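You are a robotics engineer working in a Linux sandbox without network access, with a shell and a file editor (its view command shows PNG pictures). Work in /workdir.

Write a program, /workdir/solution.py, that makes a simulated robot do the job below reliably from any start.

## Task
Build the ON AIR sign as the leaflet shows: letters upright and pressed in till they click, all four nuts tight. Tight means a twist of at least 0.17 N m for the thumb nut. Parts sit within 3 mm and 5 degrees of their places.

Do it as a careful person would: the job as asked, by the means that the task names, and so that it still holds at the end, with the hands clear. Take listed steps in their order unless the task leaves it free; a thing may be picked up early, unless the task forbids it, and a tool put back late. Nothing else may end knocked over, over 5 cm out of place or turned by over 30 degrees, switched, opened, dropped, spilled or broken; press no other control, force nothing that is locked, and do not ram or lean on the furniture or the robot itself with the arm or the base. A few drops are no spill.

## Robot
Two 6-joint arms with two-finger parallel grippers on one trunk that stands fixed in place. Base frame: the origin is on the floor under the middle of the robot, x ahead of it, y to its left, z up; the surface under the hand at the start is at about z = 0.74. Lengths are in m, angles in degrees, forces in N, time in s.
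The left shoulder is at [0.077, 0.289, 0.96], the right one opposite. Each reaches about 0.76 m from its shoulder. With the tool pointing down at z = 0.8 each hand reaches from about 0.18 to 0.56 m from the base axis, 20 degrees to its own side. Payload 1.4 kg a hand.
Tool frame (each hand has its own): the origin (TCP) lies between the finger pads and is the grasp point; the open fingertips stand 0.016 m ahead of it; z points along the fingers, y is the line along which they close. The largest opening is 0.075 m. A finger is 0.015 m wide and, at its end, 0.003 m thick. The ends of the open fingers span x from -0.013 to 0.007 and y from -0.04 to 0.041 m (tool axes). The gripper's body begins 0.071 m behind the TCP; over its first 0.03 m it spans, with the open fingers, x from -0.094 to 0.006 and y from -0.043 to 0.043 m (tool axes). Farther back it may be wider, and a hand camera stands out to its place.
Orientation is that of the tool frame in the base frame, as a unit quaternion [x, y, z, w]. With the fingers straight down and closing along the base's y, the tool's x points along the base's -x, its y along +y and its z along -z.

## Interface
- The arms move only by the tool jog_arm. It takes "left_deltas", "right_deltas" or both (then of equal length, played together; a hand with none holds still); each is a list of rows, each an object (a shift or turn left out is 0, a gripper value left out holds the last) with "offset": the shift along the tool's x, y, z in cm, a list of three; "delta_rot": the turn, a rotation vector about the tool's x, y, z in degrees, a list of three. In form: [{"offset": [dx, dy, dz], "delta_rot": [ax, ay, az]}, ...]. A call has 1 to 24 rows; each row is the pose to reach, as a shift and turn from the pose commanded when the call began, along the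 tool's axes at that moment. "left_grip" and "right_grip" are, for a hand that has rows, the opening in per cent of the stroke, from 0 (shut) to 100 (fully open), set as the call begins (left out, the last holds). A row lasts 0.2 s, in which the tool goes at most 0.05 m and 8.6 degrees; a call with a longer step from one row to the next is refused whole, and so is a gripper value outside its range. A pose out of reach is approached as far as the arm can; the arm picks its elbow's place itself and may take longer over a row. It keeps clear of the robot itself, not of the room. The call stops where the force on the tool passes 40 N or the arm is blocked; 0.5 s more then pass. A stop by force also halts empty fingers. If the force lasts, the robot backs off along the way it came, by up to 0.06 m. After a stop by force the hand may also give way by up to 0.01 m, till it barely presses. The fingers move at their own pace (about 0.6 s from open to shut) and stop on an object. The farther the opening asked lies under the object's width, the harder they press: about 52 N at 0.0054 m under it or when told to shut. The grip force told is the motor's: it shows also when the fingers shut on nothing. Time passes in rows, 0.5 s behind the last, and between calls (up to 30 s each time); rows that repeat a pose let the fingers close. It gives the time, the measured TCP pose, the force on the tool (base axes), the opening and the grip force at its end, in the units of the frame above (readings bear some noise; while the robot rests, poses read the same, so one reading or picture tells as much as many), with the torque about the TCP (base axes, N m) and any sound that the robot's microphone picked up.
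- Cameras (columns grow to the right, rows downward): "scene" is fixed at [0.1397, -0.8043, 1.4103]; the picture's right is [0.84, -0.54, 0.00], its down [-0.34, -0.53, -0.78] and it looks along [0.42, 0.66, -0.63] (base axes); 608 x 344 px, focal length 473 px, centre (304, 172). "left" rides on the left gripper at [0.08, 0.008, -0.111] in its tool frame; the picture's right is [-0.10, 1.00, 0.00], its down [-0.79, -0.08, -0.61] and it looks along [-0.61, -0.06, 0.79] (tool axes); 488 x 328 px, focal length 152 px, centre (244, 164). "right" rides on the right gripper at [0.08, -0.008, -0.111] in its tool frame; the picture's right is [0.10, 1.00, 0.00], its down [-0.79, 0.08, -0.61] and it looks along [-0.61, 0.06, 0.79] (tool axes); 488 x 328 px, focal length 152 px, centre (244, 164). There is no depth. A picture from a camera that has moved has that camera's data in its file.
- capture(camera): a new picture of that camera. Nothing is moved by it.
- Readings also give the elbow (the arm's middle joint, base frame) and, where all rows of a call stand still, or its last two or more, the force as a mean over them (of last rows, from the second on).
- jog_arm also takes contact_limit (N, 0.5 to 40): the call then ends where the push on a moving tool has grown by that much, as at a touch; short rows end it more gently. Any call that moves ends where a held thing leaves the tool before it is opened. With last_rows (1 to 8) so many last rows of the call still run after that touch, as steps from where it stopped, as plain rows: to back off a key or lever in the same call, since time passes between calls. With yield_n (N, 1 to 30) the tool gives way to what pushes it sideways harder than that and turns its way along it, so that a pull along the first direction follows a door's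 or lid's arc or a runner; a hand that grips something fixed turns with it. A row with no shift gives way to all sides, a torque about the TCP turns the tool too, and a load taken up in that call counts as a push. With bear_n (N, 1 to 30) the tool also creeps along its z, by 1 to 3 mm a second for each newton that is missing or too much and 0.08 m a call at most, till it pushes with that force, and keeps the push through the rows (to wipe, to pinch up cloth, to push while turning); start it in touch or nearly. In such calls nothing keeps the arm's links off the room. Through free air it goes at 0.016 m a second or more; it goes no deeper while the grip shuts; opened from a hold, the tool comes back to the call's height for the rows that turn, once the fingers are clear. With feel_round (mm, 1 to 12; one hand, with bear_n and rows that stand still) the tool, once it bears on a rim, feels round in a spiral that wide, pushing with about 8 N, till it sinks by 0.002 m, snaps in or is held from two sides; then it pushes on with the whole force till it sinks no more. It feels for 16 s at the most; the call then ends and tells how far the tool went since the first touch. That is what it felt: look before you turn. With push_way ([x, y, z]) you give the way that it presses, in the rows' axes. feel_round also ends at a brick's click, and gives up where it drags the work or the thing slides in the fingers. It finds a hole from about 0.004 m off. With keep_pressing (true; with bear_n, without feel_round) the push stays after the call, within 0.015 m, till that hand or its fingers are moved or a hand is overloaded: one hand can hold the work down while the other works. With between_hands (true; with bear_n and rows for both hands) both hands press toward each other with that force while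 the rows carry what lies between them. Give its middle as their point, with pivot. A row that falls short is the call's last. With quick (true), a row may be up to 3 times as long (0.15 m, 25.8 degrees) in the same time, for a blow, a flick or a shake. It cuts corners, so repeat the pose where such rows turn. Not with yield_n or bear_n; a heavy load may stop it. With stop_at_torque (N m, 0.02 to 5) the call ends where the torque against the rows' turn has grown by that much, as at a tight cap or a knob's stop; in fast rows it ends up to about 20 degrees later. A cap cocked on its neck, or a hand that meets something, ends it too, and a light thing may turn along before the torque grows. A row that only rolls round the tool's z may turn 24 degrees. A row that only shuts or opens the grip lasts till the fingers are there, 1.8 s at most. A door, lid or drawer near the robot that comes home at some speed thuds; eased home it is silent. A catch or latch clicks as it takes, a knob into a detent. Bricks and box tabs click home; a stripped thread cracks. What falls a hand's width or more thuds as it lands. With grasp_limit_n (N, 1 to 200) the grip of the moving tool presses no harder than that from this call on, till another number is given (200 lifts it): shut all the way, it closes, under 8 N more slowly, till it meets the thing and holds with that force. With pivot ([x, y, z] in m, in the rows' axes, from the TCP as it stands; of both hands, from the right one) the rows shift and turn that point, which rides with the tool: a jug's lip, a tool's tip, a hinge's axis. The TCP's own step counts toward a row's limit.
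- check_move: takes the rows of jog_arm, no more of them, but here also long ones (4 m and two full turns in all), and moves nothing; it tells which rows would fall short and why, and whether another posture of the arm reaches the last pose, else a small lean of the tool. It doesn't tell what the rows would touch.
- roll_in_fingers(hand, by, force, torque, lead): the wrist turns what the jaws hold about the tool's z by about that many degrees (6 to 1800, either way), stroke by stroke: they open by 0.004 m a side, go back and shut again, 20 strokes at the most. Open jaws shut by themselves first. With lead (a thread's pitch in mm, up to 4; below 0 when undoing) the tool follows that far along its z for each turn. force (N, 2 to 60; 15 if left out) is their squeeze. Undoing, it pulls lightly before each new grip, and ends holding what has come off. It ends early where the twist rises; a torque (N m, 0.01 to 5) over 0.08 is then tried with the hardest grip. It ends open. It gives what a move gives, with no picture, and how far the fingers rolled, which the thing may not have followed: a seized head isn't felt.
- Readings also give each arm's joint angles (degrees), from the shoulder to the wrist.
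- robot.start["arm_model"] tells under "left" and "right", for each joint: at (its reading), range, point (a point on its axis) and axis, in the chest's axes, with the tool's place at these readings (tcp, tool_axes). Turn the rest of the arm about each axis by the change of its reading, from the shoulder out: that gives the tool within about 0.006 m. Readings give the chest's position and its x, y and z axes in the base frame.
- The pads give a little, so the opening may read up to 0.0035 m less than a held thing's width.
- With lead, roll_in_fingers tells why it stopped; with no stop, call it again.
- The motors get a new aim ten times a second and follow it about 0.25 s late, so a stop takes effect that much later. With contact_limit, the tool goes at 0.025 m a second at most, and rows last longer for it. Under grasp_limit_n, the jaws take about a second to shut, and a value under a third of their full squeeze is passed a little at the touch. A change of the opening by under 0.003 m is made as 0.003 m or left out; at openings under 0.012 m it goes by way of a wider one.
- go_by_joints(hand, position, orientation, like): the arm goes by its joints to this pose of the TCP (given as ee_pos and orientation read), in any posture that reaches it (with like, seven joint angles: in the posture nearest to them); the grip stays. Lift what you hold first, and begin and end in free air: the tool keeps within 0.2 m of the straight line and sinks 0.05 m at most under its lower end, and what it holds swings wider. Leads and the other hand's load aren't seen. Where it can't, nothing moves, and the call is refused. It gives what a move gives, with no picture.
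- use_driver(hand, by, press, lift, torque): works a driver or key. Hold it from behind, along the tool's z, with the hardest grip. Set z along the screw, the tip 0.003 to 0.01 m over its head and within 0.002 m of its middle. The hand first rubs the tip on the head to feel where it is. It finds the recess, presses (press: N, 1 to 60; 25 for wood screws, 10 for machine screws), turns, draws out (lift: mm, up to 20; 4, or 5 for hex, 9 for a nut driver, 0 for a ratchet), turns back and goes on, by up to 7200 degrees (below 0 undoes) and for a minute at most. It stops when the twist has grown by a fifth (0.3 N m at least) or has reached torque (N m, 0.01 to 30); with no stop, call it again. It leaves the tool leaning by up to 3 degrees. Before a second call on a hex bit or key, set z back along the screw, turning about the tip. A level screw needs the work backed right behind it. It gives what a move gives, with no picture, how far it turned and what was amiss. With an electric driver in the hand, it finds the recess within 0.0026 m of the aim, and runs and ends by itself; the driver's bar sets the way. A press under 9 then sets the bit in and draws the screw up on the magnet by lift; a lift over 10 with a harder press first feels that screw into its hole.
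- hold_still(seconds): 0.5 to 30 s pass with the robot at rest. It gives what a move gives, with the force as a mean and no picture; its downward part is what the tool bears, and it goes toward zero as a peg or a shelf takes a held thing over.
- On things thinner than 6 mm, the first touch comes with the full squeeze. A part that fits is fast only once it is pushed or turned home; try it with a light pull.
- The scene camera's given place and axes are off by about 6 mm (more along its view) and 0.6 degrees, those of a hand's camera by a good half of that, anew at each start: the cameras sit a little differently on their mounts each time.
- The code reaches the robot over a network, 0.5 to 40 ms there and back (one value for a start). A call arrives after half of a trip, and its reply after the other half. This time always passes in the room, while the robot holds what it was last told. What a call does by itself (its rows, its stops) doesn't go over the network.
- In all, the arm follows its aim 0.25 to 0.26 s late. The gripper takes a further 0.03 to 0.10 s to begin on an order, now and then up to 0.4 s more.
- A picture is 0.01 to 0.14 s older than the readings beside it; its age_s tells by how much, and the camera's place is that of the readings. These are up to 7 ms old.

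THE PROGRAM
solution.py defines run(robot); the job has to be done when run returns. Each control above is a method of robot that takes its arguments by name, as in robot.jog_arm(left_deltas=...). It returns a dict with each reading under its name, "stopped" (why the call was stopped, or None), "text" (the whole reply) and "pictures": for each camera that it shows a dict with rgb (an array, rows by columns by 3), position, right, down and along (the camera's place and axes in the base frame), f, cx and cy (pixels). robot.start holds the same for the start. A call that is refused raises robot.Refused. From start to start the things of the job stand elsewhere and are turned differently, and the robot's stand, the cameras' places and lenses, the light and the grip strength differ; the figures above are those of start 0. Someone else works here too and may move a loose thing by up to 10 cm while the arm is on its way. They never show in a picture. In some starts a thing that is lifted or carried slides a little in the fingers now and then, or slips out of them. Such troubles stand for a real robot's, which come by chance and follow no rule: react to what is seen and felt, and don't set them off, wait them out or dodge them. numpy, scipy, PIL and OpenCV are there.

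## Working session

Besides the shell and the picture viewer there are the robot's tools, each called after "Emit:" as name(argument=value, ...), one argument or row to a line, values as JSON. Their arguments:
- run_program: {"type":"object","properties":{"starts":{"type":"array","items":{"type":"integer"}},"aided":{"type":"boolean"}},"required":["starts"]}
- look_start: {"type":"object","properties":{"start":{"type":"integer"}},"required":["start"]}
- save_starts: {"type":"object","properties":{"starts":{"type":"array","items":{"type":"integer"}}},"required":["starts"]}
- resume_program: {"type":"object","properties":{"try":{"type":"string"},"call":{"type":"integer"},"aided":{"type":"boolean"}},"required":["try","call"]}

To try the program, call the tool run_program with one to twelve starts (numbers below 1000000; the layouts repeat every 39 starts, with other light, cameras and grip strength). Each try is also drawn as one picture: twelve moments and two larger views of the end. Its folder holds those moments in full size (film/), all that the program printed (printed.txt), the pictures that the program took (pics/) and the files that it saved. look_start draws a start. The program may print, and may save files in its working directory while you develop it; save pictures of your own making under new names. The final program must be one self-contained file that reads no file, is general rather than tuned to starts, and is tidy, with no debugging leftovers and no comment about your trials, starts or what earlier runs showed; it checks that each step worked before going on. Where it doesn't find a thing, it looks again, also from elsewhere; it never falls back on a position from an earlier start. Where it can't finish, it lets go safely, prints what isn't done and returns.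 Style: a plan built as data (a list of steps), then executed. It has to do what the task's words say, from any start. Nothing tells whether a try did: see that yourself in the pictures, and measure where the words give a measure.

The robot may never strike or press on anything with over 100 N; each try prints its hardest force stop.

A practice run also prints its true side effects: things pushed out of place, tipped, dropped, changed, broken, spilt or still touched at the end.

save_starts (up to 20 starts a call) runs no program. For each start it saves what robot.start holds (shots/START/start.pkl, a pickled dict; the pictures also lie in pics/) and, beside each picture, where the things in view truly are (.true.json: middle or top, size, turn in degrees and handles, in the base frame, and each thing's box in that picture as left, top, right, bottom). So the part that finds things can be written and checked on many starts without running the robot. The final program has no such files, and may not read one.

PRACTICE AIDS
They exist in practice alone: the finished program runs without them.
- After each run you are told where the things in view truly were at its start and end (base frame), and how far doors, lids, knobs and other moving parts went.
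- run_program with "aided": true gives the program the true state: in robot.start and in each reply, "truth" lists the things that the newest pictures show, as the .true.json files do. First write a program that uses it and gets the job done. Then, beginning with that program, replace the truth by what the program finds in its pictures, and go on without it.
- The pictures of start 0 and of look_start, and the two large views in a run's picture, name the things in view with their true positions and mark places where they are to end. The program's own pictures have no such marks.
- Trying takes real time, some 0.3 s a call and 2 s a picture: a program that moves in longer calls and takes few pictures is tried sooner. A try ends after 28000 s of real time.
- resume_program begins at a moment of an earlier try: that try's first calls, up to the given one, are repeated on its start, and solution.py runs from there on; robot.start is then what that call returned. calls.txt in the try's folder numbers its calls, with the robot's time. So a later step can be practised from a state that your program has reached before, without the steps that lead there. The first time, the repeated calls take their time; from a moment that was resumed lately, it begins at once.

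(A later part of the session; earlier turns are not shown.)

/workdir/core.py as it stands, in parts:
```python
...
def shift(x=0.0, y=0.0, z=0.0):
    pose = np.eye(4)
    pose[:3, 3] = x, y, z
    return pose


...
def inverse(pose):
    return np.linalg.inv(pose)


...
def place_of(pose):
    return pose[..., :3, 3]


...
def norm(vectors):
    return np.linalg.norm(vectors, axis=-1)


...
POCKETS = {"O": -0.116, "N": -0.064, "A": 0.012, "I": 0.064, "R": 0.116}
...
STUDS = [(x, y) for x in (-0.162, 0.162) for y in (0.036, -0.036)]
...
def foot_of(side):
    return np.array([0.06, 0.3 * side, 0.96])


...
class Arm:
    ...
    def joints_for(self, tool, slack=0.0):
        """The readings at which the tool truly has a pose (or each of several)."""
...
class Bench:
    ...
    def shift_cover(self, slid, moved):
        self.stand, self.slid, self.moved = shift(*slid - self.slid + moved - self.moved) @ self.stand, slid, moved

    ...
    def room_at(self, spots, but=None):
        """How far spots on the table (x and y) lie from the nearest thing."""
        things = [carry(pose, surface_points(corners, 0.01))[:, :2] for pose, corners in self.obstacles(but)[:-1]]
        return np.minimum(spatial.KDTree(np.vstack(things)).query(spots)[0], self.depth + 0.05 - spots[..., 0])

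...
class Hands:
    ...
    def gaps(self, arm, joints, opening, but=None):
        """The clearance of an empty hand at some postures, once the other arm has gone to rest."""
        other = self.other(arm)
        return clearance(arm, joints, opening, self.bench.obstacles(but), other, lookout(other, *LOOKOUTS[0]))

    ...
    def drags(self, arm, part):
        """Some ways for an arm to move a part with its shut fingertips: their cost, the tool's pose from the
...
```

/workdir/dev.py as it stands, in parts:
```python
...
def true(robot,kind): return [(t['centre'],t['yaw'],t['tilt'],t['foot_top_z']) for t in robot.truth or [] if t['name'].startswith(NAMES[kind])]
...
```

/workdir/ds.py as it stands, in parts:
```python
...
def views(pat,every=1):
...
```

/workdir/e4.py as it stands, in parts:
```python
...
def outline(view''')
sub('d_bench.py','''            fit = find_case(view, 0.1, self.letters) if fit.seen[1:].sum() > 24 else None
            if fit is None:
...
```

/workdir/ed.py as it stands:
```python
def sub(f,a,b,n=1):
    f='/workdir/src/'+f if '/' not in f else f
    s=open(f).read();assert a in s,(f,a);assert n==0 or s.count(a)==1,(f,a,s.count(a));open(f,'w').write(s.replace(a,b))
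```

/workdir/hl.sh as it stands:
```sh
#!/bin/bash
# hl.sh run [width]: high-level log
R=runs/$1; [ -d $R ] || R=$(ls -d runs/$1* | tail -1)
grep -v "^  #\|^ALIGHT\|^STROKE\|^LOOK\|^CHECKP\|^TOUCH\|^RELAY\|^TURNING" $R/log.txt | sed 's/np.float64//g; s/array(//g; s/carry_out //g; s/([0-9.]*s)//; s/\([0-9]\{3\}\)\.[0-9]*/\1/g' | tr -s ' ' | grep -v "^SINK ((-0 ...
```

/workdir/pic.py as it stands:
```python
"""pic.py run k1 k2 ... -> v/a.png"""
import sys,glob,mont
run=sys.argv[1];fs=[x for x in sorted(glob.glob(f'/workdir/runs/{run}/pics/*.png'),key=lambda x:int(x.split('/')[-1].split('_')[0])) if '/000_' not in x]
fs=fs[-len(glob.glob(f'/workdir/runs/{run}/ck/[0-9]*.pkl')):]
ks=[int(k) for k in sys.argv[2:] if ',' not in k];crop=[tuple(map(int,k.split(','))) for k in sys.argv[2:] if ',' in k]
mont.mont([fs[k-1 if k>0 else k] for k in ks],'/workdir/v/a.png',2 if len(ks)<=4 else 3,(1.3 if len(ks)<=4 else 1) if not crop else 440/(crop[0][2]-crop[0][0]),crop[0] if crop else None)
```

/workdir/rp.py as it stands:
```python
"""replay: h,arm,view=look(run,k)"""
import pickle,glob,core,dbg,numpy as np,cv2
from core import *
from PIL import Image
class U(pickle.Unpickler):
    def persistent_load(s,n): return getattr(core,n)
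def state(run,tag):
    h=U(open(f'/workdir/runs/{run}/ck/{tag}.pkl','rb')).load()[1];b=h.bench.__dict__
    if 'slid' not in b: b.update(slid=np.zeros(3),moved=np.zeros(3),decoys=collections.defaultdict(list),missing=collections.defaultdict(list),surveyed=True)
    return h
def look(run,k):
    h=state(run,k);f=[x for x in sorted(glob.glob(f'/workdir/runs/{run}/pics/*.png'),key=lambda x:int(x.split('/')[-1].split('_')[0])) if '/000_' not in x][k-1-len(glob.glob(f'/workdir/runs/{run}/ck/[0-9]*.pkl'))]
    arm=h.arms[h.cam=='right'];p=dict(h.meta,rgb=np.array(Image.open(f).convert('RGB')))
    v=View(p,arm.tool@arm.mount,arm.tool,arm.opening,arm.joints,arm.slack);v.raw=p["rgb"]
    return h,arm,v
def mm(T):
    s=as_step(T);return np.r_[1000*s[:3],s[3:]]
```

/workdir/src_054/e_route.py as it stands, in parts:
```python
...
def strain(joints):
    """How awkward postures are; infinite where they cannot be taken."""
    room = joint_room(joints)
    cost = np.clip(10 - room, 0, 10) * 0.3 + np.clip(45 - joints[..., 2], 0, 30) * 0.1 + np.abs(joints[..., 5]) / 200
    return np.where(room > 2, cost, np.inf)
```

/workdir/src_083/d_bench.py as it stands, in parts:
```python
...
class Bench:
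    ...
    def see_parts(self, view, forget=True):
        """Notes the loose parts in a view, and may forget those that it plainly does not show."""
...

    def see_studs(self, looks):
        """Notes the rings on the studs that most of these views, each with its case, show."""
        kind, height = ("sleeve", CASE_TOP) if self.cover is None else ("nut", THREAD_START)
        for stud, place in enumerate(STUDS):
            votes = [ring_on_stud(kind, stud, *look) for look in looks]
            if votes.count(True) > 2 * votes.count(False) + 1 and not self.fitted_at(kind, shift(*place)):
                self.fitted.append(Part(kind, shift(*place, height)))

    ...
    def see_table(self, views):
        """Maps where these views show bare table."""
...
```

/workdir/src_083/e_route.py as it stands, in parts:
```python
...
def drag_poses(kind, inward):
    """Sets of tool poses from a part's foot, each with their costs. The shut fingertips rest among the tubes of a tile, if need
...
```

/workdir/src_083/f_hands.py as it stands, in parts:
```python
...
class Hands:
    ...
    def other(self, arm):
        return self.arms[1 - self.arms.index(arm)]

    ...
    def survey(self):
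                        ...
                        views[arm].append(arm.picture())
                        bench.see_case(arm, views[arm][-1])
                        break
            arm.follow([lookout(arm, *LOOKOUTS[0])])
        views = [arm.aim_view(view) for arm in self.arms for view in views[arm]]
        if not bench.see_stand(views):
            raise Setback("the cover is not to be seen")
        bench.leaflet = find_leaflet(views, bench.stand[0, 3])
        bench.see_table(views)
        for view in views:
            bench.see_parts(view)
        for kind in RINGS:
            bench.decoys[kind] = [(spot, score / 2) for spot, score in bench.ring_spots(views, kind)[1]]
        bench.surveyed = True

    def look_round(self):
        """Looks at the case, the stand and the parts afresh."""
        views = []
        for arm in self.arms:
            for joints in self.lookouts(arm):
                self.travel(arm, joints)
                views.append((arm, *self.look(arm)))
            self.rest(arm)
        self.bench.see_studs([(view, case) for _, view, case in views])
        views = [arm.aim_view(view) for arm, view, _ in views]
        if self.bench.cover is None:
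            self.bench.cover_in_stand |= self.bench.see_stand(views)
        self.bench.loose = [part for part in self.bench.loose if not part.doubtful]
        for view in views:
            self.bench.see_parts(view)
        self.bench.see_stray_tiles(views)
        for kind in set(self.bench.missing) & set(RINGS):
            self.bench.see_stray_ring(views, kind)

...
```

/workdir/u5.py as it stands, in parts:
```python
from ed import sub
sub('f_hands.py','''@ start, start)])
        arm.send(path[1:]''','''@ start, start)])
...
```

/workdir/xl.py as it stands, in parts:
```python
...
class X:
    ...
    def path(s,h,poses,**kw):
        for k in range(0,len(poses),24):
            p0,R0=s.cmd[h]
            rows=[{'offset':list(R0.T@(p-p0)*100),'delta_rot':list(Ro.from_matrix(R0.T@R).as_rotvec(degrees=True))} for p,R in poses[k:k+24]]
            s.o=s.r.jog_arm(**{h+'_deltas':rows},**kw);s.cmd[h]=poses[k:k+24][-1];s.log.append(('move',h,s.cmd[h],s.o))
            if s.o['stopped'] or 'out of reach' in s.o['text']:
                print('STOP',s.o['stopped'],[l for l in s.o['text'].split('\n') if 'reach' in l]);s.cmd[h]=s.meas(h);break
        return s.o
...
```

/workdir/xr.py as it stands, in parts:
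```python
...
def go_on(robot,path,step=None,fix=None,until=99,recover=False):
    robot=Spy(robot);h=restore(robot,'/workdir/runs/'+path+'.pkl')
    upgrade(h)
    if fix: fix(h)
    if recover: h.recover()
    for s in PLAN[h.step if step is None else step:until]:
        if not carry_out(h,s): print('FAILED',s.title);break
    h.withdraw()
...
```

```bash
cd /workdir && cat src/a_geometry.py
```

```text
"""Builds the ON AIR sign: five letter tiles, four sleeves, the clear cover, four thumb nuts.

The hand cameras first calibrate both arms on the sign case and find the parts. Each part is then
picked, measured in the fingers, set on its place by sight and feel, and checked.
Poses are 4 x 4 matrices in the base frame; lengths are in metres and angles in degrees.
"""
import collections
import functools
import itertools
from dataclasses import dataclass

import cv2
import numpy as np
from scipy import ndimage, spatial, special
from scipy.spatial.transform import Rotation

# ---------------------------------------------------------------------------------------------
# Poses
# ---------------------------------------------------------------------------------------------

X, Y, Z = 0, 1, 2


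def turn(axis, degrees):
    """The pose (or poses) turned about one of the axes."""
    angle = np.radians(degrees)
    pose = np.zeros(np.shape(angle) + (4, 4))
    i, j = (axis + 1) % 3, (axis + 2) % 3
    pose[..., axis, axis] = pose[..., 3, 3] = 1.0
    pose[..., i, i] = pose[..., j, j] = np.cos(angle)
    pose[..., j, i], pose[..., i, j] = np.sin(angle), -np.sin(angle)
    return pose


def shift(x=0.0, y=0.0, z=0.0):
    pose = np.eye(4)
    pose[:3, 3] = x, y, z
    return pose


def frame(rotation, position):
    pose = shift(*position)
    pose[:3, :3] = rotation
    return pose


def small_motion(step):
    """The pose for three shifts followed by a rotation vector in degrees."""
    return frame(Rotation.from_rotvec(step[3:], degrees=True).as_matrix(), step[:3])


def as_step(pose):
    """The inverse of small_motion, for one pose or several."""
    rotation = Rotation.from_matrix(pose[..., :3, :3]).as_rotvec(degrees=True)
    return np.concatenate([pose[..., :3, 3], rotation], axis=-1)


def inverse(pose):
    return np.linalg.inv(pose)


def carry(pose, points):
    """Points given in the frame of a pose (or of several), in the outer frame."""
    return np.asarray(points) @ np.swapaxes(pose[..., :3, :3], -1, -2) + (
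        pose[..., None, :3, 3] if pose.ndim > 2 else pose[:3, 3])


def place_of(pose):
    return pose[..., :3, 3]


def yaw_of(pose):
    return np.degrees(np.arctan2(pose[1, 0], pose[0, 0]))


def lean_of(pose):
    """How far the z axis of a pose (or of several) leans from the vertical."""
    return np.degrees(np.arccos(np.clip(pose[..., 2, 2], -1, 1)))


def wrapped(degrees, period=360.0):
    return (degrees + period / 2) % period - period / 2


def norm(vectors):
    return np.linalg.norm(vectors, axis=-1)


def flat_gap(a, b):
    """The distance between two poses, seen from above."""
    return norm(a[..., :2, 3] - b[..., :2, 3])


def between(a, b, count):
    """Poses in even steps from a (left out) to b."""
    step = as_step(inverse(a) @ b)
    return np.array([a @ small_motion(step * (i + 1) / count) for i in range(count)])


def box_corners(low, high):
    return np.array(list(itertools.product(*zip(low, high))), float)


def surface_points(corners, spacing=0.012):
    """Points over a box."""
    axes = [np.linspace(a, b, int((b - a) / spacing) + 2) for a, b in zip(corners[0], corners[-1])]
    return np.array(list(itertools.product(*axes)))


def circle(radius, z, count=24):
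    angle = np.linspace(0, 2 * np.pi, count, endpoint=False)
    return np.c_[radius * np.cos(angle), radius * np.sin(angle), np.full(count, z)]


def along(line, spacing):
    """Points about `spacing` apart on a polyline, and the line's direction at each."""
    points, directions = [], []
    for a, b in zip(line[:-1], line[1:]):
        count = max(1, round(norm(b - a) / spacing))
        points.append(a + np.outer((np.arange(count) + 0.5) / count, b - a))
        directions.append(np.tile((b - a) / (norm(b - a) + 1e-12), (count, 1)))
    return np.vstack(points), np.vstack(directions)


# ---------------------------------------------------------------------------------------------
# The kit. Each part's origin is under its middle; x runs along the words, y up the letters.
# ---------------------------------------------------------------------------------------------

TABLE, TABLE_EDGE = 0.74, 0.175
CASE_TOP = 0.022
CASE = box_corners((-0.180, -0.054, 0.0043), (0.180, 0.054, CASE_TOP))
POCKET_FLOOR = 0.018
POCKETS = {"O": -0.116, "N": -0.064, "A": 0.012, "I": 0.064, "R": 0.116}
PADS = np.array([(x, y, 0.0181) for x in (-0.00836, 0.00836) for y in (-0.0132, 0.0132)])
PAD_WIDTH = 0.008
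STUDS = [(x, y) for x in (-0.162, 0.162) for y in (0.036, -0.036)]
STUD_TOP = 0.057
STUD = box_corners((-0.003, -0.003, 0), (0.003, 0.003, STUD_TOP))
THREAD_START, THREAD_PITCH = 0.052, 0.001

TILE_HEIGHT = 0.014
TILE = box_corners((-0.021, -0.026, 0), (0.021, 0.026, TILE_HEIGHT))
TUBE_HEIGHT = 0.0169
TUBE_WIDTH = 0.0052
STROKES_MM = {
    "O": [[(12 * np.cos(a), 18 * np.sin(a)) for a in np.linspace(0, 2 * np.pi, 25)]],
    "N": [[(-11, -18), (-11, 18), (11, -18), (11, 18)]],
    "A": [[(-13, -18), (0, 18), (13, -18)], [(-8.5, -6), (8.5, -6)]],
    "I": [[(0, -18), (0, 18)], [(-8, 18), (8, 18)], [(-8, -18), (8, -18)]],
    "R": [[(-11, -18), (-11, 18), (2, 18), (8, 15.5), (11, 9), (8, 2), (2, -1), (-11, -1)],
          [(-1, -1), (11, -18)]],
}
STROKES = {letter: [np.c_[np.array(line) / 1000, np.full(len(line), TUBE_HEIGHT)] for line in lines]
           for letter, lines in STROKES_MM.items()}
SAME_UPSIDE_DOWN = "ONI"
LETTER_COLOURS = {"O": (0.95, 0.37, 0.37), "N": (1.05, 0.65, 0.35), "A": (1.12, 1.03, 0.42),
                  "I": (0.43, 0.87, 0.52), "R": (0.40, 0.68, 1.09)}
BRASS = (1.0, 0.65, 0.15)


@dataclass(frozen=True)
class Ring:
    """A round part with a bore; below `waist` it narrows to the radius of its collar."""
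    radius: float
    height: float
    bore: float
    waist: float = 0.0
    collar: float = 0.0

    @property
    def drums(self):
        """Its cylinders from the foot up, each as a radius and the heights of both ends."""
        return [(self.collar, 0, self.waist)] * (self.waist > 0) + [(self.radius, self.waist, self.height)]

    def lowest(self, pose):
        """The height of its lowest point in a pose."""
        return min(carry(pose, circle(radius, z))[:, Z].min() for radius, *ends in self.drums for z in ends)


RINGS = {"sleeve": Ring(0.009, 0.020, 0.0035), "nut": Ring(0.0123, 0.015, 0.003, 0.004, 0.007)}

COVER_THICKNESS = 0.005
COVER_WEIGHT = 2.3
COVER = box_corners((-0.180, -0.054, -COVER_THICKNESS / 2), (0.180, 0.054, COVER_THICKNESS / 2))
PANE = box_corners((-0.1755, -0.0495, COVER_THICKNESS / 2), (0.1755, 0.0495, COVER_THICKNESS / 2))[::2]
BORDER = [box_corners((*low, COVER[0, 2]), (*high, COVER[-1, 2])) * (sign, sign, 1) for sign in (-1, 1)
          for low, high in (((-0.18, 0.049), (0.18, 0.054)), ((0.175, -0.054), (0.18, 0.054)))]
COVER_IN_STAND = shift(z=0.062) @ turn(X, -90)
COVER_SEAT = CASE_TOP + RINGS["sleeve"].height
NUT_SEAT = 0.046
STAND = box_corners((-0.102, -0.028, 0), (0.102, 0.028, 0.024))
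STAND_BAR = box_corners((-0.078, -0.012, 0), (0.078, 0.012, 0.008))
STAND_PIECES = [STAND_BAR] + [box_corners((x - 0.012, -0.028, 0), (x + 0.012, 0.028, 0.024)) for x in (-0.09, 0.09)]
LEAFLET = box_corners((0, -0.215, 0), (0.04, 0.215, 0.305))
LEAFLET_LEAN = 30

# ---------------------------------------------------------------------------------------------
# The arms as built. Joints: base, shoulder, elbow, wrist pitch, wrist yaw, wrist roll.
# ---------------------------------------------------------------------------------------------

SIDES = {"left": 1.0, "right": -1.0}
UPPER_ARM, FOREARM, WRIST, HAND = (0, 0, 0.264), (0.245, 0, 0.06), (0, 0, -0.074), (-0.044, 0, -0.1663)
JOINT_LOW = np.array([-100.0, -88, 19, -88, 2, -118])
JOINT_HIGH = np.array([100.0, 118, 175, 88, 178, 118])
DOWN = turn(Y, 180)
STROKE = 0.075


def foot_of(side):
    return np.array([0.06, 0.3 * side, 0.96])


def forward(side, joints):
    """The tool pose, and the places of shoulder, elbow, wrist pitch and wrist yaw."""
    q = np.moveaxis(np.asarray(joints, float), -1, 0)
    shoulder = shift(*foot_of(side)) @ turn(Z, -side * q[0]) @ shift(0.02)
    elbow = shoulder @ turn(Y, q[1]) @ shift(*UPPER_ARM)
    pitch = elbow @ turn(Y, q[2] - 90) @ shift(*FOREARM)
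    yaw = pitch @ turn(Y, q[3] - 90) @ shift(*WRIST)
    tool = yaw @ turn(X, side * (q[4] - 90)) @ turn(Z, side * q[5]) @ shift(*HAND) @ DOWN
    return tool, np.stack([place_of(link) for link in (shoulder, elbow, pitch, yaw)], axis=-2)


def backward(side, tool):
    """The joint angles for a tool pose (or several); NaN where it is out of reach."""
    wrist = tool @ DOWN @ inverse(shift(*HAND))
    x, y, z = np.moveaxis(place_of(wrist) - foot_of(side), -1, 0)
    heading = np.degrees(np.arctan2(y, x))
    local = turn(Z, -heading) @ wrist
    yaw = np.arcsin(np.clip(-local[..., 1, 2], -1, 1))
    pitch = np.arctan2(local[..., 0, 2], local[..., 2, 2])
    roll = np.arctan2(local[..., 1, 0], local[..., 1, 1])
    out, up = np.hypot(x, y) - 0.02 - WRIST[2] * np.sin(pitch), z - WRIST[2] * np.cos(pitch)
    upper, fore = norm(UPPER_ARM), norm(FOREARM)
    cosine = (out ** 2 + up ** 2 - upper ** 2 - fore ** 2) / (2 * upper * fore)
    bend = np.arccos(np.where(np.abs(cosine) < 1, cosine, np.nan))
    shoulder = np.degrees(np.arctan2(out, up) - np.arctan2(fore * np.sin(bend), upper + fore * cosine))
    elbow = np.degrees(bend + np.arctan2(FOREARM[2], FOREARM[0]))
    return np.stack([-side * heading, shoulder, elbow, np.degrees(pitch) - shoulder - elbow + 180,
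                     90 + side * np.degrees(yaw), side * np.degrees(roll)], axis=-1)


def joint_room(joints):
    """Degrees left to the nearest joint limit; negative where a pose cannot be reached."""
    room = np.minimum(joints - JOINT_LOW, JOINT_HIGH - joints).min(axis=-1)
    return np.nan_to_num(room, nan=-99.0)


def strain(joints):
    """How awkward postures are; infinite where they cannot be taken."""
    room = joint_room(joints)
    cost = np.clip(10 - room, 0, 10) * 0.3 + np.clip(50 - joints[..., 2], 0, 50) ** 2 * 0.008 + np.abs(joints[..., 5]) / 200
    return np.where(room > 2, cost, np.inf)


def gravity_load(side, joints):
    """The torque of the arm's own weight on each joint, roughly."""
    tool, links = forward(side, joints)
    shoulder, elbow, pitch, yaw = np.moveaxis(links, -2, 0)
    middles = [(shoulder + elbow) / 2, (elbow + pitch) / 2, (pitch + yaw) / 2, yaw + 0.06 * tool[..., :3, 2]]
    weights = [11.8, 9.8, 3.9, 8.8]
    heading = turn(Z, -side * np.asarray(joints)[..., 0])
    outward, across = heading[..., :3, 0], heading[..., :3, 1]
    load = np.zeros(np.shape(joints))
    for joint, pivot in enumerate((shoulder, elbow, pitch)):
        lever = sum(w * (middle - pivot) for w, middle in zip(weights[joint:], middles[joint:]))
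        load[..., joint + 1] = (lever * outward).sum(-1)
    yaw_axis = np.cross(across, (pitch - yaw) / norm(WRIST))
    load[..., 4] = side * (np.cross(middles[3] - yaw, (0, 0, -weights[3])) * yaw_axis).sum(-1)
    return load


def camera_mount(side):
    """Where the hand camera is meant to sit in the tool frame."""
    right, down, ahead = (-0.0973 * side, 0.9953, 0), (-0.787, -0.0768 * side, -0.6122), (-0.6094, -0.0598 * side, 0.7906)
    return frame(Rotation.from_matrix(np.array([right, down, ahead]).T).as_matrix(), (0.0803, 0.0079 * side, -0.1106))


# A finger's outline in the tool frame, with y counted outward from its gripping face.
FINGER_FRONT = np.array([(5.9, 3.5, 10), (6.2, 4.7, 2), (5.2, 7.4, -9), (6.5, 8.9, -17), (6.0, 14.5, -29),
                         (6.0, 20.8, -44)]) / 1000
FINGER_BACK = np.array([(-6.3, 0.2, 14), (-11.7, 0.2, 8), (-18.4, 0.2, 0), (-29.4, 1.0, -12),
                        (-39.8, 1.7, -23.5)]) / 1000
FINGER = np.array([(-8, 0, 17), (5, 0, 17), (-8, 3, 17), (5, 3, 17), (6, 22, -43), (6, 26, -71), (6, 0, -71),
                   (-94, 0, -71), (-94, 26, -71)]) / 1000
GRIPPER_BODY = box_corners((-0.094, -0.043, -0.101), (0.007, 0.043, -0.060))


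def on_finger(points, sign, opening):
    """Points of a finger's outline in the tool frame, for the finger on one side."""
    return (points + (0, opening / 2, 0)) * (1, sign, 1)
```

```bash
cd /workdir && grep -n "def drag_poses" -A32 src/*.py | cut -d- -f3- ; grep -n "PRESSES\|PRESS_TILTS\|SWEEP_GAP\|SHUT_TIPS" src/e_route.py; cat > u19.py <<'E'
from rp import *
import sys,time
np.set_printoptions(precision=3,suppress=True,linewidth=200)
rs=sorted(int(f.split('/r')[-1][:-4]) for f in glob.glob('runs/079_start108/ck/r*.pkl'))
h=state('079_start108','r%d'%rs[4]);b=h.bench
print([(p.kind,place_of(p.pose)[:2],p.sightings) for p in b.loose if p.kind in POCKETS])
print('stand',mm(b.stand),'leaflet',mm(b.leaflet),'case',mm(b.case),b.slid,b.moved,b.depth)
part=[p for p in b.loose if p.kind=='A' and p.sightings>1][0]
b.shift_cover(-0.225*b.stand[:3,X],np.zeros(3))
for arm in h.arms:
    foot=place_of(part.pose)
    for tools,efforts in drag_poses(part.kind,foot_of(arm.side)-foot):
        T=shift(*foot)@tools;j=arm.joints_for(T);s=strain(j);ok=np.isfinite(s)
        print(arm.name,len(T),ok.sum())
        if ok.any():
            g=h.gaps(arm,j[ok],0,part);print(np.sort(g)[::-1][:8])
    print(len(list(h.drags(arm,part))))
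print(b.room_at(foot[None,:2],part))
E
python3 u19.py 2>&1 | tail -20
```

```text
src/e_route.py:156:def drag_poses(kind, inward):
    """Sets of tool poses from a part's foot, each with their costs. The shut fingertips rest among the tubes of a tile, if need
    be a little `inward` of its middle. They would slide on a ring, so their flat side stands beside it, just off the table."""
    if kind in POCKETS:
        inward = inward[:2] / norm(inward[:2])
        return [(shift(*nearer * inward, TUBE_HEIGHT) @ PRESSES, PRESS_TILTS / 30 + 500 * nearer) for nearer in (0, 0.006, 0.012)]
    heading, tilt, roll = np.array(list(itertools.product(range(-90, 91, 5), range(35, 61, 5), (-90, 90)))).T
    tools = turn(Z, heading) @ turn(Y, -tilt) @ turn(Z, roll) @ DOWN @ shift(-0.006 - SWEEP_GAP - RINGS[kind].radius, 0, -0.006)
    tools[:, Z, 3] -= carry(tools, SHUT_TIPS)[..., Z].min(axis=1)
    return [(shift(z=lift) @ tools, 500 * (lift - 0.004)) for lift in (0.004, 0.007)]


def twins_of(kind):
    """The turns that leave a part looking the same."""
    return turn(Z, np.arange(0, 360, 15 if kind in RINGS else 180 if kind in SAME_UPSIDE_DOWN else 360))
150:PRESSES = presses()
151:PRESS_TILTS = 180 - lean_of(PRESSES)
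152:SHUT_TIPS = box_corners((-0.004, -0.003, 0.016), (0.006, 0.003, 0.017))
153:SWEEP_GAP = 0.006
161:        return [(shift(*nearer * inward, TUBE_HEIGHT) @ PRESSES, PRESS_TILTS / 30 + 500 * nearer) for nearer in (0, 0.006, 0.012)]
163:    tools = turn(Z, heading) @ turn(Y, -tilt) @ turn(Z, roll) @ DOWN @ shift(-0.006 - SWEEP_GAP - RINGS[kind].radius, 0, -0.006)
164:    tools[:, Z, 3] -= carry(tools, SHUT_TIPS)[..., Z].min(axis=1)
[('A', array([0.672, 0.023]), 1), ('I', array([0.43, 0.43]), 12), ('R', array([0.739, 0.231]), 13), ('A', array([0.656, 0.098]), 16), ('A', array([0.639, 0.079]), 1)]
stand [587.73  180.057 740.      0.      0.     90.216] leaflet [ 731.287 -155.905  740.      -0.524   29.997    1.954] case [473.885  13.679 740.      0.      0.    -88.284] [0.003 0.19  0.   ] [-0.  0.  0.] 0.7407747991738576
left 3268 827
[-0.001 -0.001 -0.001 -0.001 -0.001 -0.001 -0.001 -0.001]
left 3268 874
[-0.001 -0.001 -0.001 -0.001 -0.001 -0.001 -0.001 -0.001]
left 3268 924
[-0.001 -0.001 -0.001 -0.001 -0.001 -0.001 -0.001 -0.001]
0
right 3268 278
[-0.002 -0.002 -0.002 -0.002 -0.002 -0.002 -0.002 -0.002]
right 3268 312
[-0.001 -0.002 -0.002 -0.002 -0.002 -0.002 -0.002 -0.002]
right 3268 352
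[-0.001 -0.002 -0.002 -0.002 -0.002 -0.002 -0.002 -0.002]
0
[0.004]
```

```bash
cd /workdir && cat > t_ed.py <<'E'
from ed import sub
sub('d_bench.py','''    def see_studs(self, looks):''','''    def see_all_parts(self, views):
        """Counts the sightings of the standing parts anew, and strikes out those that the kit cannot hold besides."""
        self.loose = [part for part in self.loose if not part.doubtful]
        for part in self.loose:
            part.sightings = part.sightings if part.astray else 1
        for view in views:
            self.see_parts(view)
        for part in sorted(self.loose, key=lambda part: part.sightings):
            rivals = [other for other in self.loose if other.kind == part.kind and other.sightings > part.sightings]
            count = len(rivals) + sum(other.kind == part.kind for other in self.fitted)
            if rivals if part.kind in POCKETS else part.sightings == 1 and count >= len(STUDS):
                self.loose.remove(part)

    def see_studs(self, looks):''')
sub('f_hands.py','''        bench.see_table(views)
        for view in views:
            bench.see_parts(view)
''','''        bench.see_table(views)
        bench.see_all_parts(views)
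''')
sub('f_hands.py','''        self.bench.loose = [part for part in self.bench.loose if not part.doubtful]
        for view in views:
            self.bench.see_parts(view)
''','''        self.bench.see_all_parts(views)
''')
E
python3 t_ed.py; grep RECOVERED runs/079_start108/log.txt | sed -n 2,4p | cut -c1-600; grep -n "sightings" src/*.py | cut -c1-190
```

```text
RECOVERED [('A', [672, 23], 11), ('I', [429, 433], 6), ('R', [740, 231], 6), ('sleeve', [480, -214], 12), ('sleeve', [347, -299], 7), ('nut', [298, -131], 10), ('nut', [298, -217], 10), ('nut', [631, -136], 15), ('sleeve', [543, -301], 8), ('sleeve', [546, -212], 11), ('nut', [589, -268], 11), ('A', [657, 92], 5)]
RECOVERED [('A', [672, 23], 11), ('I', [430, 430], 8), ('R', [740, 230], 9), ('sleeve', [480, -214], 16), ('sleeve', [348, -298], 9), ('nut', [298, -132], 16), ('nut', [298, -217], 12), ('nut', [630, -138], 21), ('sleeve', [543, -299], 11), ('sleeve', [545, -214], 16), ('nut', [588, -269], 15), ('A', [659, 98], 11), ('A', [639, 79], 1), ('sleeve', [550, -86], 1)]
RECOVERED [('A', [672, 23], 1), ('I', [430, 430], 12), ('R', [739, 231], 13), ('sleeve', [479, -214], 22), ('sleeve', [345, -302], 12), ('nut', [298, -133], 20), ('nut', [298, -219], 16), ('nut', [628, -138], 28), ('sleeve', [542, -300], 14), ('sleeve', [544, -215], 23), ('nut', [587, -270], 19), ('A', [656, 98], 16), ('A', [639, 79], 1), ('sleeve', [552, -86], 1)]
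src/d_bench.py:29:    sightings: int = 1
src/d_bench.py:151:                                                             part.sightings > 1 and not part.astray])
src/d_bench.py:161:            part.sightings += 1
src/d_bench.py:165:        for part in [part for part in unseen if forget and not (part.astray and part.sightings > 1)]:
src/d_bench.py:168:                part.sightings = min(part.sightings - 1, 1) if view.sharpness(place_of(part.pose)) < 0.6 else 0
src/d_bench.py:169:        self.loose = [part for part in self.loose if part.sightings > 0]
src/d_bench.py:170:        self.depth = max([self.depth] + [part.pose[0, 3] for part in self.loose if part.sightings > 1])
src/d_bench.py:173:        """Counts the sightings of the standing parts anew, and strikes out those that the kit cannot hold besides."""
src/d_bench.py:176:            part.sightings = part.sightings if part.astray else 1
src/d_bench.py:179:        for part in sorted(self.loose, key=lambda part: part.sightings):
src/d_bench.py:180:            rivals = [other for other in self.loose if other.kind == part.kind and other.sightings > part.sightings]
src/d_bench.py:182:            if rivals if part.kind in POCKETS else part.sightings == 1 and count >= len(STUDS):
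src/d_bench.py:195:        sure = [part.kind for part in self.loose if part.sightings > 1] + self.letters
src/d_bench.py:231:            stray = Part(kind, pose, sightings=2, astray=True, doubtful=True)
src/f_hands.py:405:            before, sightings = part.pose, part.sightings
src/f_hands.py:408:            if part.sightings == sightings:
src/f_hands.py:411:                if part.sightings <= 1:
src/f_hands.py:457:        part = Part(arm.load.kind, arm.tool @ arm.load.pose, sightings=2)
src/f_hands.py:614:            if any(part.sightings > 1 for part in parts):
src/f_hands.py:615:                return [part for part in parts if part.sightings > 1]
src/f_hands.py:618:            self.bench.loose = [other for other in self.bench.loose if other is not part or part.sightings > 1]
```

```bash
cd /workdir && cat > t_ed.py <<'E'
from ed import sub
sub('d_bench.py','''        """Counts the sightings of the standing parts anew, and strikes out those that the kit cannot hold besides."""
        self.loose = [part for part in self.loose if not part.doubtful]
        for part in self.loose:
            part.sightings = part.sightings if part.astray else 1
        for view in views:
            self.see_parts(view)
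''','''        """Notes the loose parts in a round of views. Known ones that none of them shows are no longer sure,
        and unsure ones beyond the number in the kit are struck out."""
        self.loose = [part for part in self.loose if not part.doubtful]
        known = [part for part in self.loose if not part.astray]
        for part in known:
            part.sightings = min(part.sightings, 2)
        for view in views:
            self.see_parts(view)
        for part in known:
            part.sightings = max(part.sightings - 1, 1)
''')
E
python3 t_ed.py; cat > x2.py <<'E'
def run(robot): go_on(robot,'079_start108/ck/r193',recover=True,until=6)
E
python3 build.py dev.py xc.py xr.py xs.py x2.py; sed -n 1,140p src/e_route.py
```

```text
import ok


# ---------------------------------------------------------------------------------------------
# Keeping the arms clear of things, and choosing how to hold a part
# ---------------------------------------------------------------------------------------------

def finger_balls():
    """Balls (x, y, z, radius) over a finger, with y counted outward from its gripping face."""
    balls = []
    for z, back, thickness in ((17, -4, 3), (9, -11, 3.6), (1, -18, 5), (-8, -26, 7.5), (-18, -35, 10),
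                               (-30, -47, 15), (-42, -64, 20), (-55, -87, 22)):
        for x in np.linspace(back, 6, min(int((6 - back) / 9) + 2, 8)):
            balls += [(x, y, z, 1.5 + 0.05 * (17 - z)) for y in (0, thickness)]
    return np.array(balls) / 1000


FINGER_BALLS = finger_balls()
HAND_BALLS = np.array([(x, y, z, 12) for x in (-88, -66, -44, -22, 0) for y in (-36, -12, 12, 36) for z in (-76, -94)] +
                      [(-44, 0, z, 36) for z in (-115, -140, -166)] +
                      [(10, 0, -125, 16), (35, 0, -122, 16), (58, 0, -120, 16), (85, 0, -117, 27)]) / 1000
HULL_BALLS = np.array([(-15, 0, -20, 45), (-44, 0, -86, 65), (-44, 0, -150, 42), (20, 0, -122, 30), (85, 0, -117, 42)]) / 1000
FINGER_FACE = FINGER_BALLS[FINGER_BALLS[:, 1] == 0, :3]
LIMB_RADIUS = 0.04
FINGER_SKIM, LEAST_LIFT = 0.003, 0.0035
SLAB = box_corners((-0.2, -0.45, 0.80), (0.17, 0.45, 0.865))


def arm_balls(arm, joints, opening):
    """Balls over the fingers, the hand and the links at each of several postures, as centres and radii."""
    tool = arm.true_pose(joints)
    ideal, links = forward(arm.side, joints)
    shoulder, elbow, pitch, yaw = np.moveaxis(carry(tool @ inverse(ideal), links), 1, 0)
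    motor = np.cross(pitch - yaw, turn(Z, -arm.side * joints[:, 0])[:, :3, 1])
    hand = np.vstack([np.c_[on_finger(FINGER_BALLS[:, :3], sign, opening), FINGER_BALLS[:, 3]] for sign in (-1, 1)] + [HAND_BALLS])
    limbs = [yaw - 0.55 * motor] + [pitch + share * (elbow - pitch) for share in (0, 0.2, 0.4, 0.6, 0.8, 1)]
    centres = np.concatenate([carry(tool, hand[:, :3]), np.stack(limbs, axis=1)], axis=1)
    return centres, np.r_[hand[:, 3], np.full(len(limbs), LIMB_RADIUS)], np.linspace(shoulder, elbow, 6, axis=1)


def clearance(arm, joints, opening, obstacles, other, other_joints, load=None):
    """The least gap at each posture between the arm (with the points of its load, in the tool frame) and
    the table, the obstacles and the rest of the robot. Gaps over 0.02 m are not told apart."""
    centres, radii, upper_arm = arm_balls(arm, joints, opening)
    limbs, bulky = radii == LIMB_RADIUS, (radii > 0.015) & (radii < LIMB_RADIUS)
    hull, neighbour = (np.concatenate([carry(each.true_pose(postures), HULL_BALLS[:, :3]), balls[:, limbs]], axis=1) for each, postures, balls in
                       ((arm, joints, centres), (other, other_joints[None], arm_balls(other, other_joints[None], 0)[0])))
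    sizes = np.r_[HULL_BALLS[:, 3], radii[limbs]]
    gaps = np.minimum((norm(hull[:, :, None] - neighbour) - sizes[:, None] - sizes).min(axis=(1, 2)) - 0.01,
                      (norm(centres[:, bulky, None] - upper_arm[:, None]).min(axis=2) - radii[bulky]).min(axis=1) - 0.05)
    centres[:, radii < 0.01, 2] += FINGER_SKIM
    if load is not None:
        centres, radii = np.concatenate([centres, carry(arm.true_pose(joints), load)], axis=1), np.r_[radii, np.zeros(len(load))]
    lowest = centres[..., 2] - radii
    gaps = np.minimum(gaps, lowest.min(axis=1) - TABLE).clip(max=0.02)

    def keep_off(corners, rows, columns, local):
        outside = np.maximum(corners[0] - local, local - corners[-1])
        np.minimum.at(gaps, rows, norm(outside.clip(0)) + outside.max(axis=1).clip(max=0) - radii[columns])

    for pose, corners in obstacles:
        low, high = carry(pose, corners).min(axis=0) - 0.02, carry(pose, corners).max(axis=0) + 0.02
        rows, columns = np.nonzero((lowest < high[2]) & (centres[..., 0] + radii > low[0]) & (centres[..., 0] - radii < high[0]))
        keep_off(corners, rows, columns, carry(inverse(pose), centres[rows, columns]))
    as_read = carry(forward(arm.side, joints)[0] @ inverse(arm.true_pose(joints)), centres)
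    rows, columns = np.nonzero(as_read[..., 0] - radii < SLAB[-1, 0] + 0.02)
    keep_off(SLAB, rows, columns, as_read[rows, columns])
    return gaps


def route(arm, goal, gaps_at):
    """The lowest clear way to a posture: up, across and down. None if there is none."""
    best, best_margin = None, -0.008
    clear = arm.tool[2, 3] + 0.02 * (gaps_at(arm.joints[None])[0] < 0.006)
    for level in TABLE + np.array([0.045, 0.065, 0.085, 0.11, 0.135, 0.16, 0.19, 0.22]):
        up, down = arm.way_up(arm.joints, max(level, clear)), arm.way_up(goal, level)[::-1]
        across = np.linspace(up[-1], down[0], 2 + int(np.abs(down[0] - up[-1]).max() / 1.5))
        path = np.vstack([up, across, down])
        places = place_of(forward(arm.side, path)[0])
        gaps, gone = gaps_at(path), np.r_[0, np.cumsum(norm(np.diff(places, axis=0)))]
        wanted = np.minimum(gaps[0] + 0.2 * (gone - 0.04).clip(0), gaps[-1] + 0.2 * (gone[-1] - gone - 0.04).clip(0))
        margin = (gaps - (wanted - 0.002).clip(max=0.016)).min()
        if margin > best_margin + 0.001:
            best, best_margin = np.vstack([up[2::2], up[-1], down[0], down[::-2][::-1]]), margin
        if margin >= 0:
            break
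    return best


@dataclass(frozen=True, eq=False)
class Hold:
    """A way to hold a part: the tool's pose in the part's frame, the part's width between the fingers,
    the tool's pitch, and the height of the fingertips above the part's foot."""
    pose: np.ndarray
    width: float
    pitch: float
    lift: float


PITCHES = (0, -5, 5, -10, 10, -17, 17, -25, 25, -33, 33, -40, 40, 46, 49)


def holds_of(kind):
    lift = {"sleeve": 0.006, "nut": LEAST_LIFT}.get(kind, 0.0075)
    sides = [(0, 2 * RINGS[kind].radius)] if kind in RINGS else [(0, 0.052), (180, 0.052), (90, 0.042), (270, 0.042)]
    holds = []
    for (yaw, width), pitch in itertools.product(sides, PITCHES):
        pose = turn(Z, yaw) @ turn(Y, -pitch) @ DOWN @ shift(z=-0.011)
        holds.append(Hold(shift(z=lift - carry(pose, FINGER_FACE)[:, 2].min()) @ pose, width, pitch, lift))
    return holds


def holds_on_stray(kind, pose):
    """The holds on a part that has fallen into a pose. A ring is taken from above with the fingers closing level."""
    if kind not in RINGS:
        return holds_of(kind)
    ring, axis = RINGS[kind], pose[:3, Z]
    sides = [(yaw, 2 * ring.radius, ring.waist) for yaw in range(0, 360, 15 if abs(axis[Z]) > 0.95 else 180)]
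    sides += [(yaw, ring.height, 0) for yaw in (90, 270) if abs(axis[Z]) < 0.3]
    holds = []
    for (yaw, width, low), hold in itertools.product(sides, holds_of(kind)):
        x, y, _ = carry(pose, (0, 0, (low + ring.height) / 2))
        foot = shift(x, y, ring.lowest(pose) + LEAST_LIFT - hold.lift) @ turn(Z, yaw + np.degrees(np.arctan2(axis[Y], axis[X])))
        holds.append(Hold(inverse(pose) @ foot @ hold.pose, width, hold.pitch, LEAST_LIFT))
    return holds


def tumble_of(kind, poses):
    """How far parts are from upright; a sleeve may stand on either end."""
    lean = lean_of(poses)
    return np.minimum(lean, 180 - lean) if kind == "sleeve" else lean


def unrest(kind, poses):
    """The cost of letting parts go in these poses: high unless they come to stand upright, infinite where they would topple."""
    tumble = tumble_of(kind, poses)
    tilt = np.abs(wrapped(tumble, 90))
    return np.where(tilt < 16, (tumble - wrapped(tumble, 90)) / 5 + tilt / 4, np.inf)


def presses():
```

Emit:
resume_program(
  try="079_start108",
  call=193,
)

```text
start 108: the program ran to its end; ended at 793 s after 238 calls; force stops 0; side effects: none; picture: runs/084_start108/film.png
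truly, at the start (base frame, m): sign case middle [0.468, 0.024, 0.768], turned -87.0 degrees; spacer sleeve middle [0.478, -0.204, 0.75], turned 38.0 degrees; spacer sleeve middle [0.543, -0.202, 0.75], turned -119.0 degrees; spacer sleeve middle [0.542, -0.287, 0.75], turned -44.0 degrees; spacer sleeve middle [0.347, -0.291, 0.75], turned -81.0 degrees; clear cover middle [0.575, 0.007, 0.802], turned -90.0 degrees; red letter tile middle [0.374, 0.264, 0.749], turned -100.0 degrees; orange letter tile middle [0.325, -0.043, 0.749], turned -64.0 degrees; yellow letter tile middle [0.661, 0.035, 0.749], turned 142.0 degrees; green letter tile middle [0.415, 0.439, 0.749], turned -91.0 degrees; blue letter tile middle [0.728, 0.245, 0.749], turned -124.0 degrees; thumb nut middle [0.296, -0.126, 0.747], turned 148.0 degrees; thumb nut middle [0.298, -0.211, 0.747], turned -54.0 degrees; thumb nut middle [0.587, -0.255, 0.747], turned -103.0 degrees; thumb nut middle [0.625, -0.125, 0.747], turned 11.0 degrees; cover stand middle [0.575, 0.007, 0.752], turned -90.0 degrees
truly, at the end (base frame, m): sign case middle [0.468, 0.024, 0.768], turned -87.0 degrees; spacer sleeve middle [0.478, -0.204, 0.75], turned 38.0 degrees; spacer sleeve middle [0.542, -0.203, 0.75], turned -122.0 degrees; spacer sleeve middle [0.347, -0.291, 0.75], turned -81.0 degrees; clear cover middle [0.579, -0.021, 0.802], turned -88.0 degrees; red letter tile middle [0.462, 0.139, 0.766], turned -87.0 degrees; orange letter tile middle [0.465, 0.088, 0.766], turned -87.0 degrees; yellow letter tile middle [0.469, 0.012, 0.766], turned -87.0 degrees; green letter tile middle [0.471, -0.04, 0.766], turned 93.0 degrees; blue letter tile middle [0.474, -0.092, 0.766], turned -87.0 degrees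; thumb nut middle [0.296, -0.126, 0.747], turned 148.0 degrees; thumb nut middle [0.298, -0.211, 0.747], turned -54.0 degrees; thumb nut middle [0.625, -0.125, 0.747], turned 11.0 degrees; cover stand middle [0.579, -0.125, 0.752], turned -90.0 degrees
```

```bash
cd /workdir; ./hl.sh 084_start108 200 | grep -v "^DRAG_WAY ('.', \[[0-9., ]*\]))" | head -60
```

```text
RECOVERED [('I', [429, 433], 4), ('R', [739, 230], 4), ('sleeve', [480, -214], 5), ('sleeve', [347, -300], 5), ('nut', [298, -131], 6), ('nut', [298, -217], 6), ('nut', [631, -137], 5), ('sleeve', [54
=====STEP 3 press in the letter A cpu 17 real 259 sim 399
DRAG_WAY ('A', [0.66, 0.09]), (4.7), 'left', 'tilt 56', [28.7 , 69.29])) 
DRAG_WAY ('A', [0.66, 0.09]), (5.6), 'left', 'tilt 49', [21.21, 21.21])) 
DRAG_WAY ('A', [0.66, 0.09]), (9.3), 'left', 'tilt 49', [17.22, 41.57])) 
DRAG_WAY ('A', [0.66, 0.09]), (10.3), 'left', 'tilt 49', [ 0., 90.])) 
DRAG_WAY ('A', [0.66, 0.09]), (11.2), 'left', 'tilt 49', [ 0., 120])) 
DRAG_WAY ('A', [0.66, 0.09]), (35.4), 'left', 'tilt 49', [ 0., 180])) 
DRAG_WAY ('A', [0.66, 0.09]), (35.4), 'left', 'tilt 49', [ 0., 180])) 
DRAG_WAY ('A', [0.66, 0.09]), (30.8), 'right', 'tilt 56', [ -0., -135])) 
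DRAG_WAY ('A', [0.66, 0.09]), (15.4), 'right', 'tilt 56', [ -0., -135])) 
MAKE_ROOM True slid [ 0.38 -40. -0. ] moved [-0. -0. 0.] stand [585 -61.38 740 0. 0. 92.81] TRUE cover case []
DRAG_WAY ('A', [0.66, 0.09]), (3.7), 'left', 'tilt 49', [17.22, 41.57])) 
TAKE ('left', 'A', 40, [670, 133, 740]), 'lean 0') 
PICK ('left', 'A', 40, 0.052, [ 0.65, -0.05, 0.18, -0.7 , -0.19, -0.68])) 
PUT_DOWN ([363 , 37.71, 749]), 'lean 0', 'tool lean 40') 
TAKE ('left', 'A', 10, [362, 38.12, 741]), 'lean 0') 
PICK ('left', 'A', 10, 0.042, [ 0.34, 1.58, 1.02, 0.75, -0.13, 0.07])) 
LOWER [ 0.73 0.22 0.93 -0.66 0.34 0.02] 
=====STEP 4 press in the letter I cpu 44 real 425 sim 597
TAKE ('left', 'I', 17, [430, 430, 741 ]), 'lean 0') 
PICK ('left', 'I', 17, 0.052, [ 1.56, 0.04, 1.49, -0.59, -0.4 , 0.9 ])) 
LOWER [ 0.64 -0.14 0.92 -0.61 0.08 -0.13] 
=====STEP 5 press in the letter R cpu 47 real 482 sim 669
DRAG_WAY ('R', [0.74, 0.23]), (2.9), 'left', 'tilt 49', [-30., 0.])) 
TAKE ('left', 'R', 46, [703, 234, 739]), 'lean 0') 
PICK ('left', 'R', 46, 0.042, [-0. , -0.12, 0.28, 0. , -0. , 0. ])) 
PUT_DOWN ([345, 15.48, 749]), 'lean 0', 'tool lean 46') 
TAKE ('right', 'R', 0, [345, 15.43, 740]), 'lean 0') 
PICK ('right', 'R', 0, 0.052, [-0.32, -0.09, -1.05, 0.25, -0.62, 0. ])) 
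LOWER [ 2.12 0.52 0.46 -0.06 0.06 -0.26] 
```

```bash
cd /workdir && for d in runs/069* runs/07[0-9]* runs/08*; do if grep -q "MAKE_ROOM True" $d/log.txt 2>/dev/null; then echo -n "$(basename $d): "; grep "MAKE_ROOM True\|=====STEP" $d/log.txt | grep -B1 MAKE_ROOM | grep -v "^--" | sed 's/=====STEP \([0-9]*\).*/s\1/; s/MAKE_ROOM True slid//; s/stand.*//' | tr -s ' ' | tr '\n' ' '; echo; fi; done; grep -n "def find_empty_stand" -A28 src/b_vision*.py | cut -d- -f3-
```

```text
069_start40: s9  [-4.76 69.84 0. ] moved [-15.96 -1.09 0. ]  
069_start64: s3  [ -2.56 149.98 0. ] moved [-32. -0.55 0. ]  
069_start67: s9  [ 0. -0. -0.] moved [-31.96 -1.59 0. ]  
069_start69: s3  [ 3.24 189.97 0. ] moved [-0. 0. 0.]  
070_start79: s9  [-2.95 39.89 0. ] moved [-15.96 -1.18 0. ]  
070_start88: s3  [ 3.61 -69.91 -0. ] moved [-0. -0. 0.]  
071_start95: s4  [ 1.69 -69.98 -0. ] moved [-0. -0. 0.]  s9  [ 0. -0. -0.] moved [-15.99 -0.52 0. ]  
079_start103: s3  [ -3.84 149.95 0. ] moved [-31.99 -0.82 0. ]  
079_start106: s9  [ 0. -0. -0.] moved [-31.98 -1.04 0. ]  
079_start107: s2  [ -1.48 -149.99 -0. ] moved [-32. 0.32 0. ]  
079_start108: s3  [ 2.88 189.98 0. ] moved [-0. 0. 0.]  
079_start118: s9  [-4.51 69.85 0. ] moved [-15.97 -1.03 0. ]  
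079_start127: s3  [ 3.36 -69.92 -0. ] moved [-0. -0. 0.]  
084_start108: s3  [ 0.38 -40. -0. ] moved [-0. -0. 0.]  
src/b_vision.py:516:def find_empty_stand(views, start, others):
    """The pose about a start at which most of the stand falls on brown wood in some views. `others` may hide it."""
    points = np.vstack([surface_points(piece) for piece in STAND_PIECES])
    steps = itertools.product(np.arange(-0.016, 0.017, 0.004), np.arange(-0.04, 0.041, 0.004), range(-15, 16, 3))
    poses = np.array([start @ shift(x, y) @ turn(Z, yaw) for x, y, yaw in steps])
    scores = -0.5 * flat_gap(poses, start)
    for view in views:
        wooden = (np.abs(hue_of(view.rgb) - 25) < 15) & (np.ptp(view.rgb, axis=2) > 0.25 * view.rgb.max(axis=2))
        pixels = view.project(carry(poses, points))
        scores += ((view.sample(wooden.astype(np.float32), pixels) - 0.6) * view.sees(pixels, view.hiding(others))).mean(axis=1)
    return poses[scores.argmax()]


def find_leaflet(views, nearest):
    """The pose of the leaflet's leaning board, from where the views agree on its print and show it white.
    Its foot is taken to lie beyond `nearest`."""
    def board(x, yaw):
        return shift(x, 0, TABLE) @ turn(Z, yaw) @ turn(Y, LEAFLET_LEAN)

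    def drawn(pose, heights):
        for view in views:
            pixels = view.project(carry(pose, np.stack(np.broadcast_arrays(0, across, heights[:, None]), axis=-1))).astype(np.float32)
            yield cv2.remap(view.rgb, pixels, None, cv2.INTER_LINEAR).min(axis=2), view.sees(pixels, view.gripper)

    def agreement(place):
        layers, seen = (np.array(part) for part in zip(*drawn(board(*place), np.arange(0, 0.16, 0.004))))
        details = seen * np.clip([cv2.GaussianBlur(layer, (0, 0), 1.2) - cv2.GaussianBlur(layer, (0, 0), 4) for layer in layers], -0.1, 0.1)
        return ((details.sum(axis=0) ** 2 - (details ** 2).sum(axis=0)) / np.maximum(seen.sum(axis=0), 1)).mean()
```

```bash
cd /workdir && cat > u20.py <<'E'
from rp import *
import os
np.set_printoptions(precision=0,suppress=True,linewidth=200)
for d in sorted(glob.glob('runs/079_*')+glob.glob('runs/083_*')):
    r=d.split('/')[1]
    ks=sorted(int(os.path.basename(f)[:-4]) for f in glob.glob(d+'/ck/[0-9]*.pkl'))
    try:
        a=state(r,'s1').bench;z=state(r,'s11' if os.path.exists(d+'/ck/s11.pkl') else ks[-1]).bench
        print(r,mm(inverse(a.stand)@z.rack)[[0,1,5]],1000*norm(z.moved))
    except Exception as e: print(r,repr(e))
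E
python3 u20.py 2>&1 | tail -30; python3 pic.py 084_start108 -1 -6 -12 -20 2>&1 | tail -1
```

```text
079_start102 [ 2.  8. -0.] 0.0
079_start103 [13. 36.  8.] 32.0
079_start104 [-0.  5. -0.] 0.0
079_start105 [-3.  6.  0.] 0.0
079_start106 [-4. 46.  0.] 32.0
079_start107 [-12.  46.  -1.] 32.0
079_start108 [-10.   0.   1.] 0.0
079_start117 [ 1. 16. -0.] 0.0
079_start118 [ 5. 24.  3.] 16.0
079_start127 [-9.  5.  0.] 0.0
079_start130 [-0. 19. -0.] 0.0
079_start134 [8. 8. 0.] 0.0
083_start102 FileNotFoundError(2, 'No such file or directory')
083_start12 FileNotFoundError(2, 'No such file or directory')
083_start2 FileNotFoundError(2, 'No such file or directory')
083_start23 FileNotFoundError(2, 'No such file or directory')
083_start27 FileNotFoundError(2, 'No such file or directory')
083_start32 FileNotFoundError(2, 'No such file or directory')
083_start36 FileNotFoundError(2, 'No such file or directory')
083_start4 FileNotFoundError(2, 'No such file or directory')
083_start5 FileNotFoundError(2, 'No such file or directory')
083_start8 FileNotFoundError(2, 'No such file or directory')
```

```bash
cd /workdir && for s in 64 67 40; do echo == $s; grep "^COVER \|MAKE_ROOM\|COVERWAY" runs/069_start$s/log.txt | sed 's/.*case/case/' | cut -c1-150 | sed -n '1p;2p;$p'; python3 -c "
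from lay import *
" 2>/dev/null; python3 - <<E
import json,glob
f=glob.glob('shots/$((s%39))/*scene*.true.json')+glob.glob('shots/$((s%39))/pics/*scene*.true.json')
t=json.load(open(f[0]));t=t if isinstance(t,list) else t.get('things',t)
print([(x['centre'],x['yaw']) for x in t if x['name']=='cover stand'])
E
done
```

```text
== 64
case ([0.456, -0.107, 0.768], 92.0) [([0.569, -0.045, 0.752], -87.0, 0)]
COVERWAY left [  0.   -46.72   0.    29.58 110.4  110.4 ] 8
case ([0.456, -0.107, 0.768], 92.0) [([0.565, -0.038, 0.752], -83.0, 0)]
[([0.6, -0.074, 0.752], -88.0)]
== 67
case ([0.397, -0.146, 0.768], -94.0) []
case ([0.397, -0.146, 0.768], -94.0) [([0.498, -0.043, 0.752], -89.0, 0)]
case ([0.397, -0.146, 0.768], -94.0) [([0.496, -0.042, 0.752], -89.0, 0)]
[([0.531, -0.041, 0.752], -89.0)]
== 40
case ([0.38, 0.078, 0.768], 91.0) [([0.477, 0.137, 0.752], -87.0, 0)]
COVERWAY left [   0.    -46.34    0.     20.53 -116.4  -116.4 ] 0
case ([0.38, 0.078, 0.768], 91.0) [([0.475, 0.137, 0.752], -87.0, 0)]
[([0.495, 0.132, 0.752], -86.0)]
```

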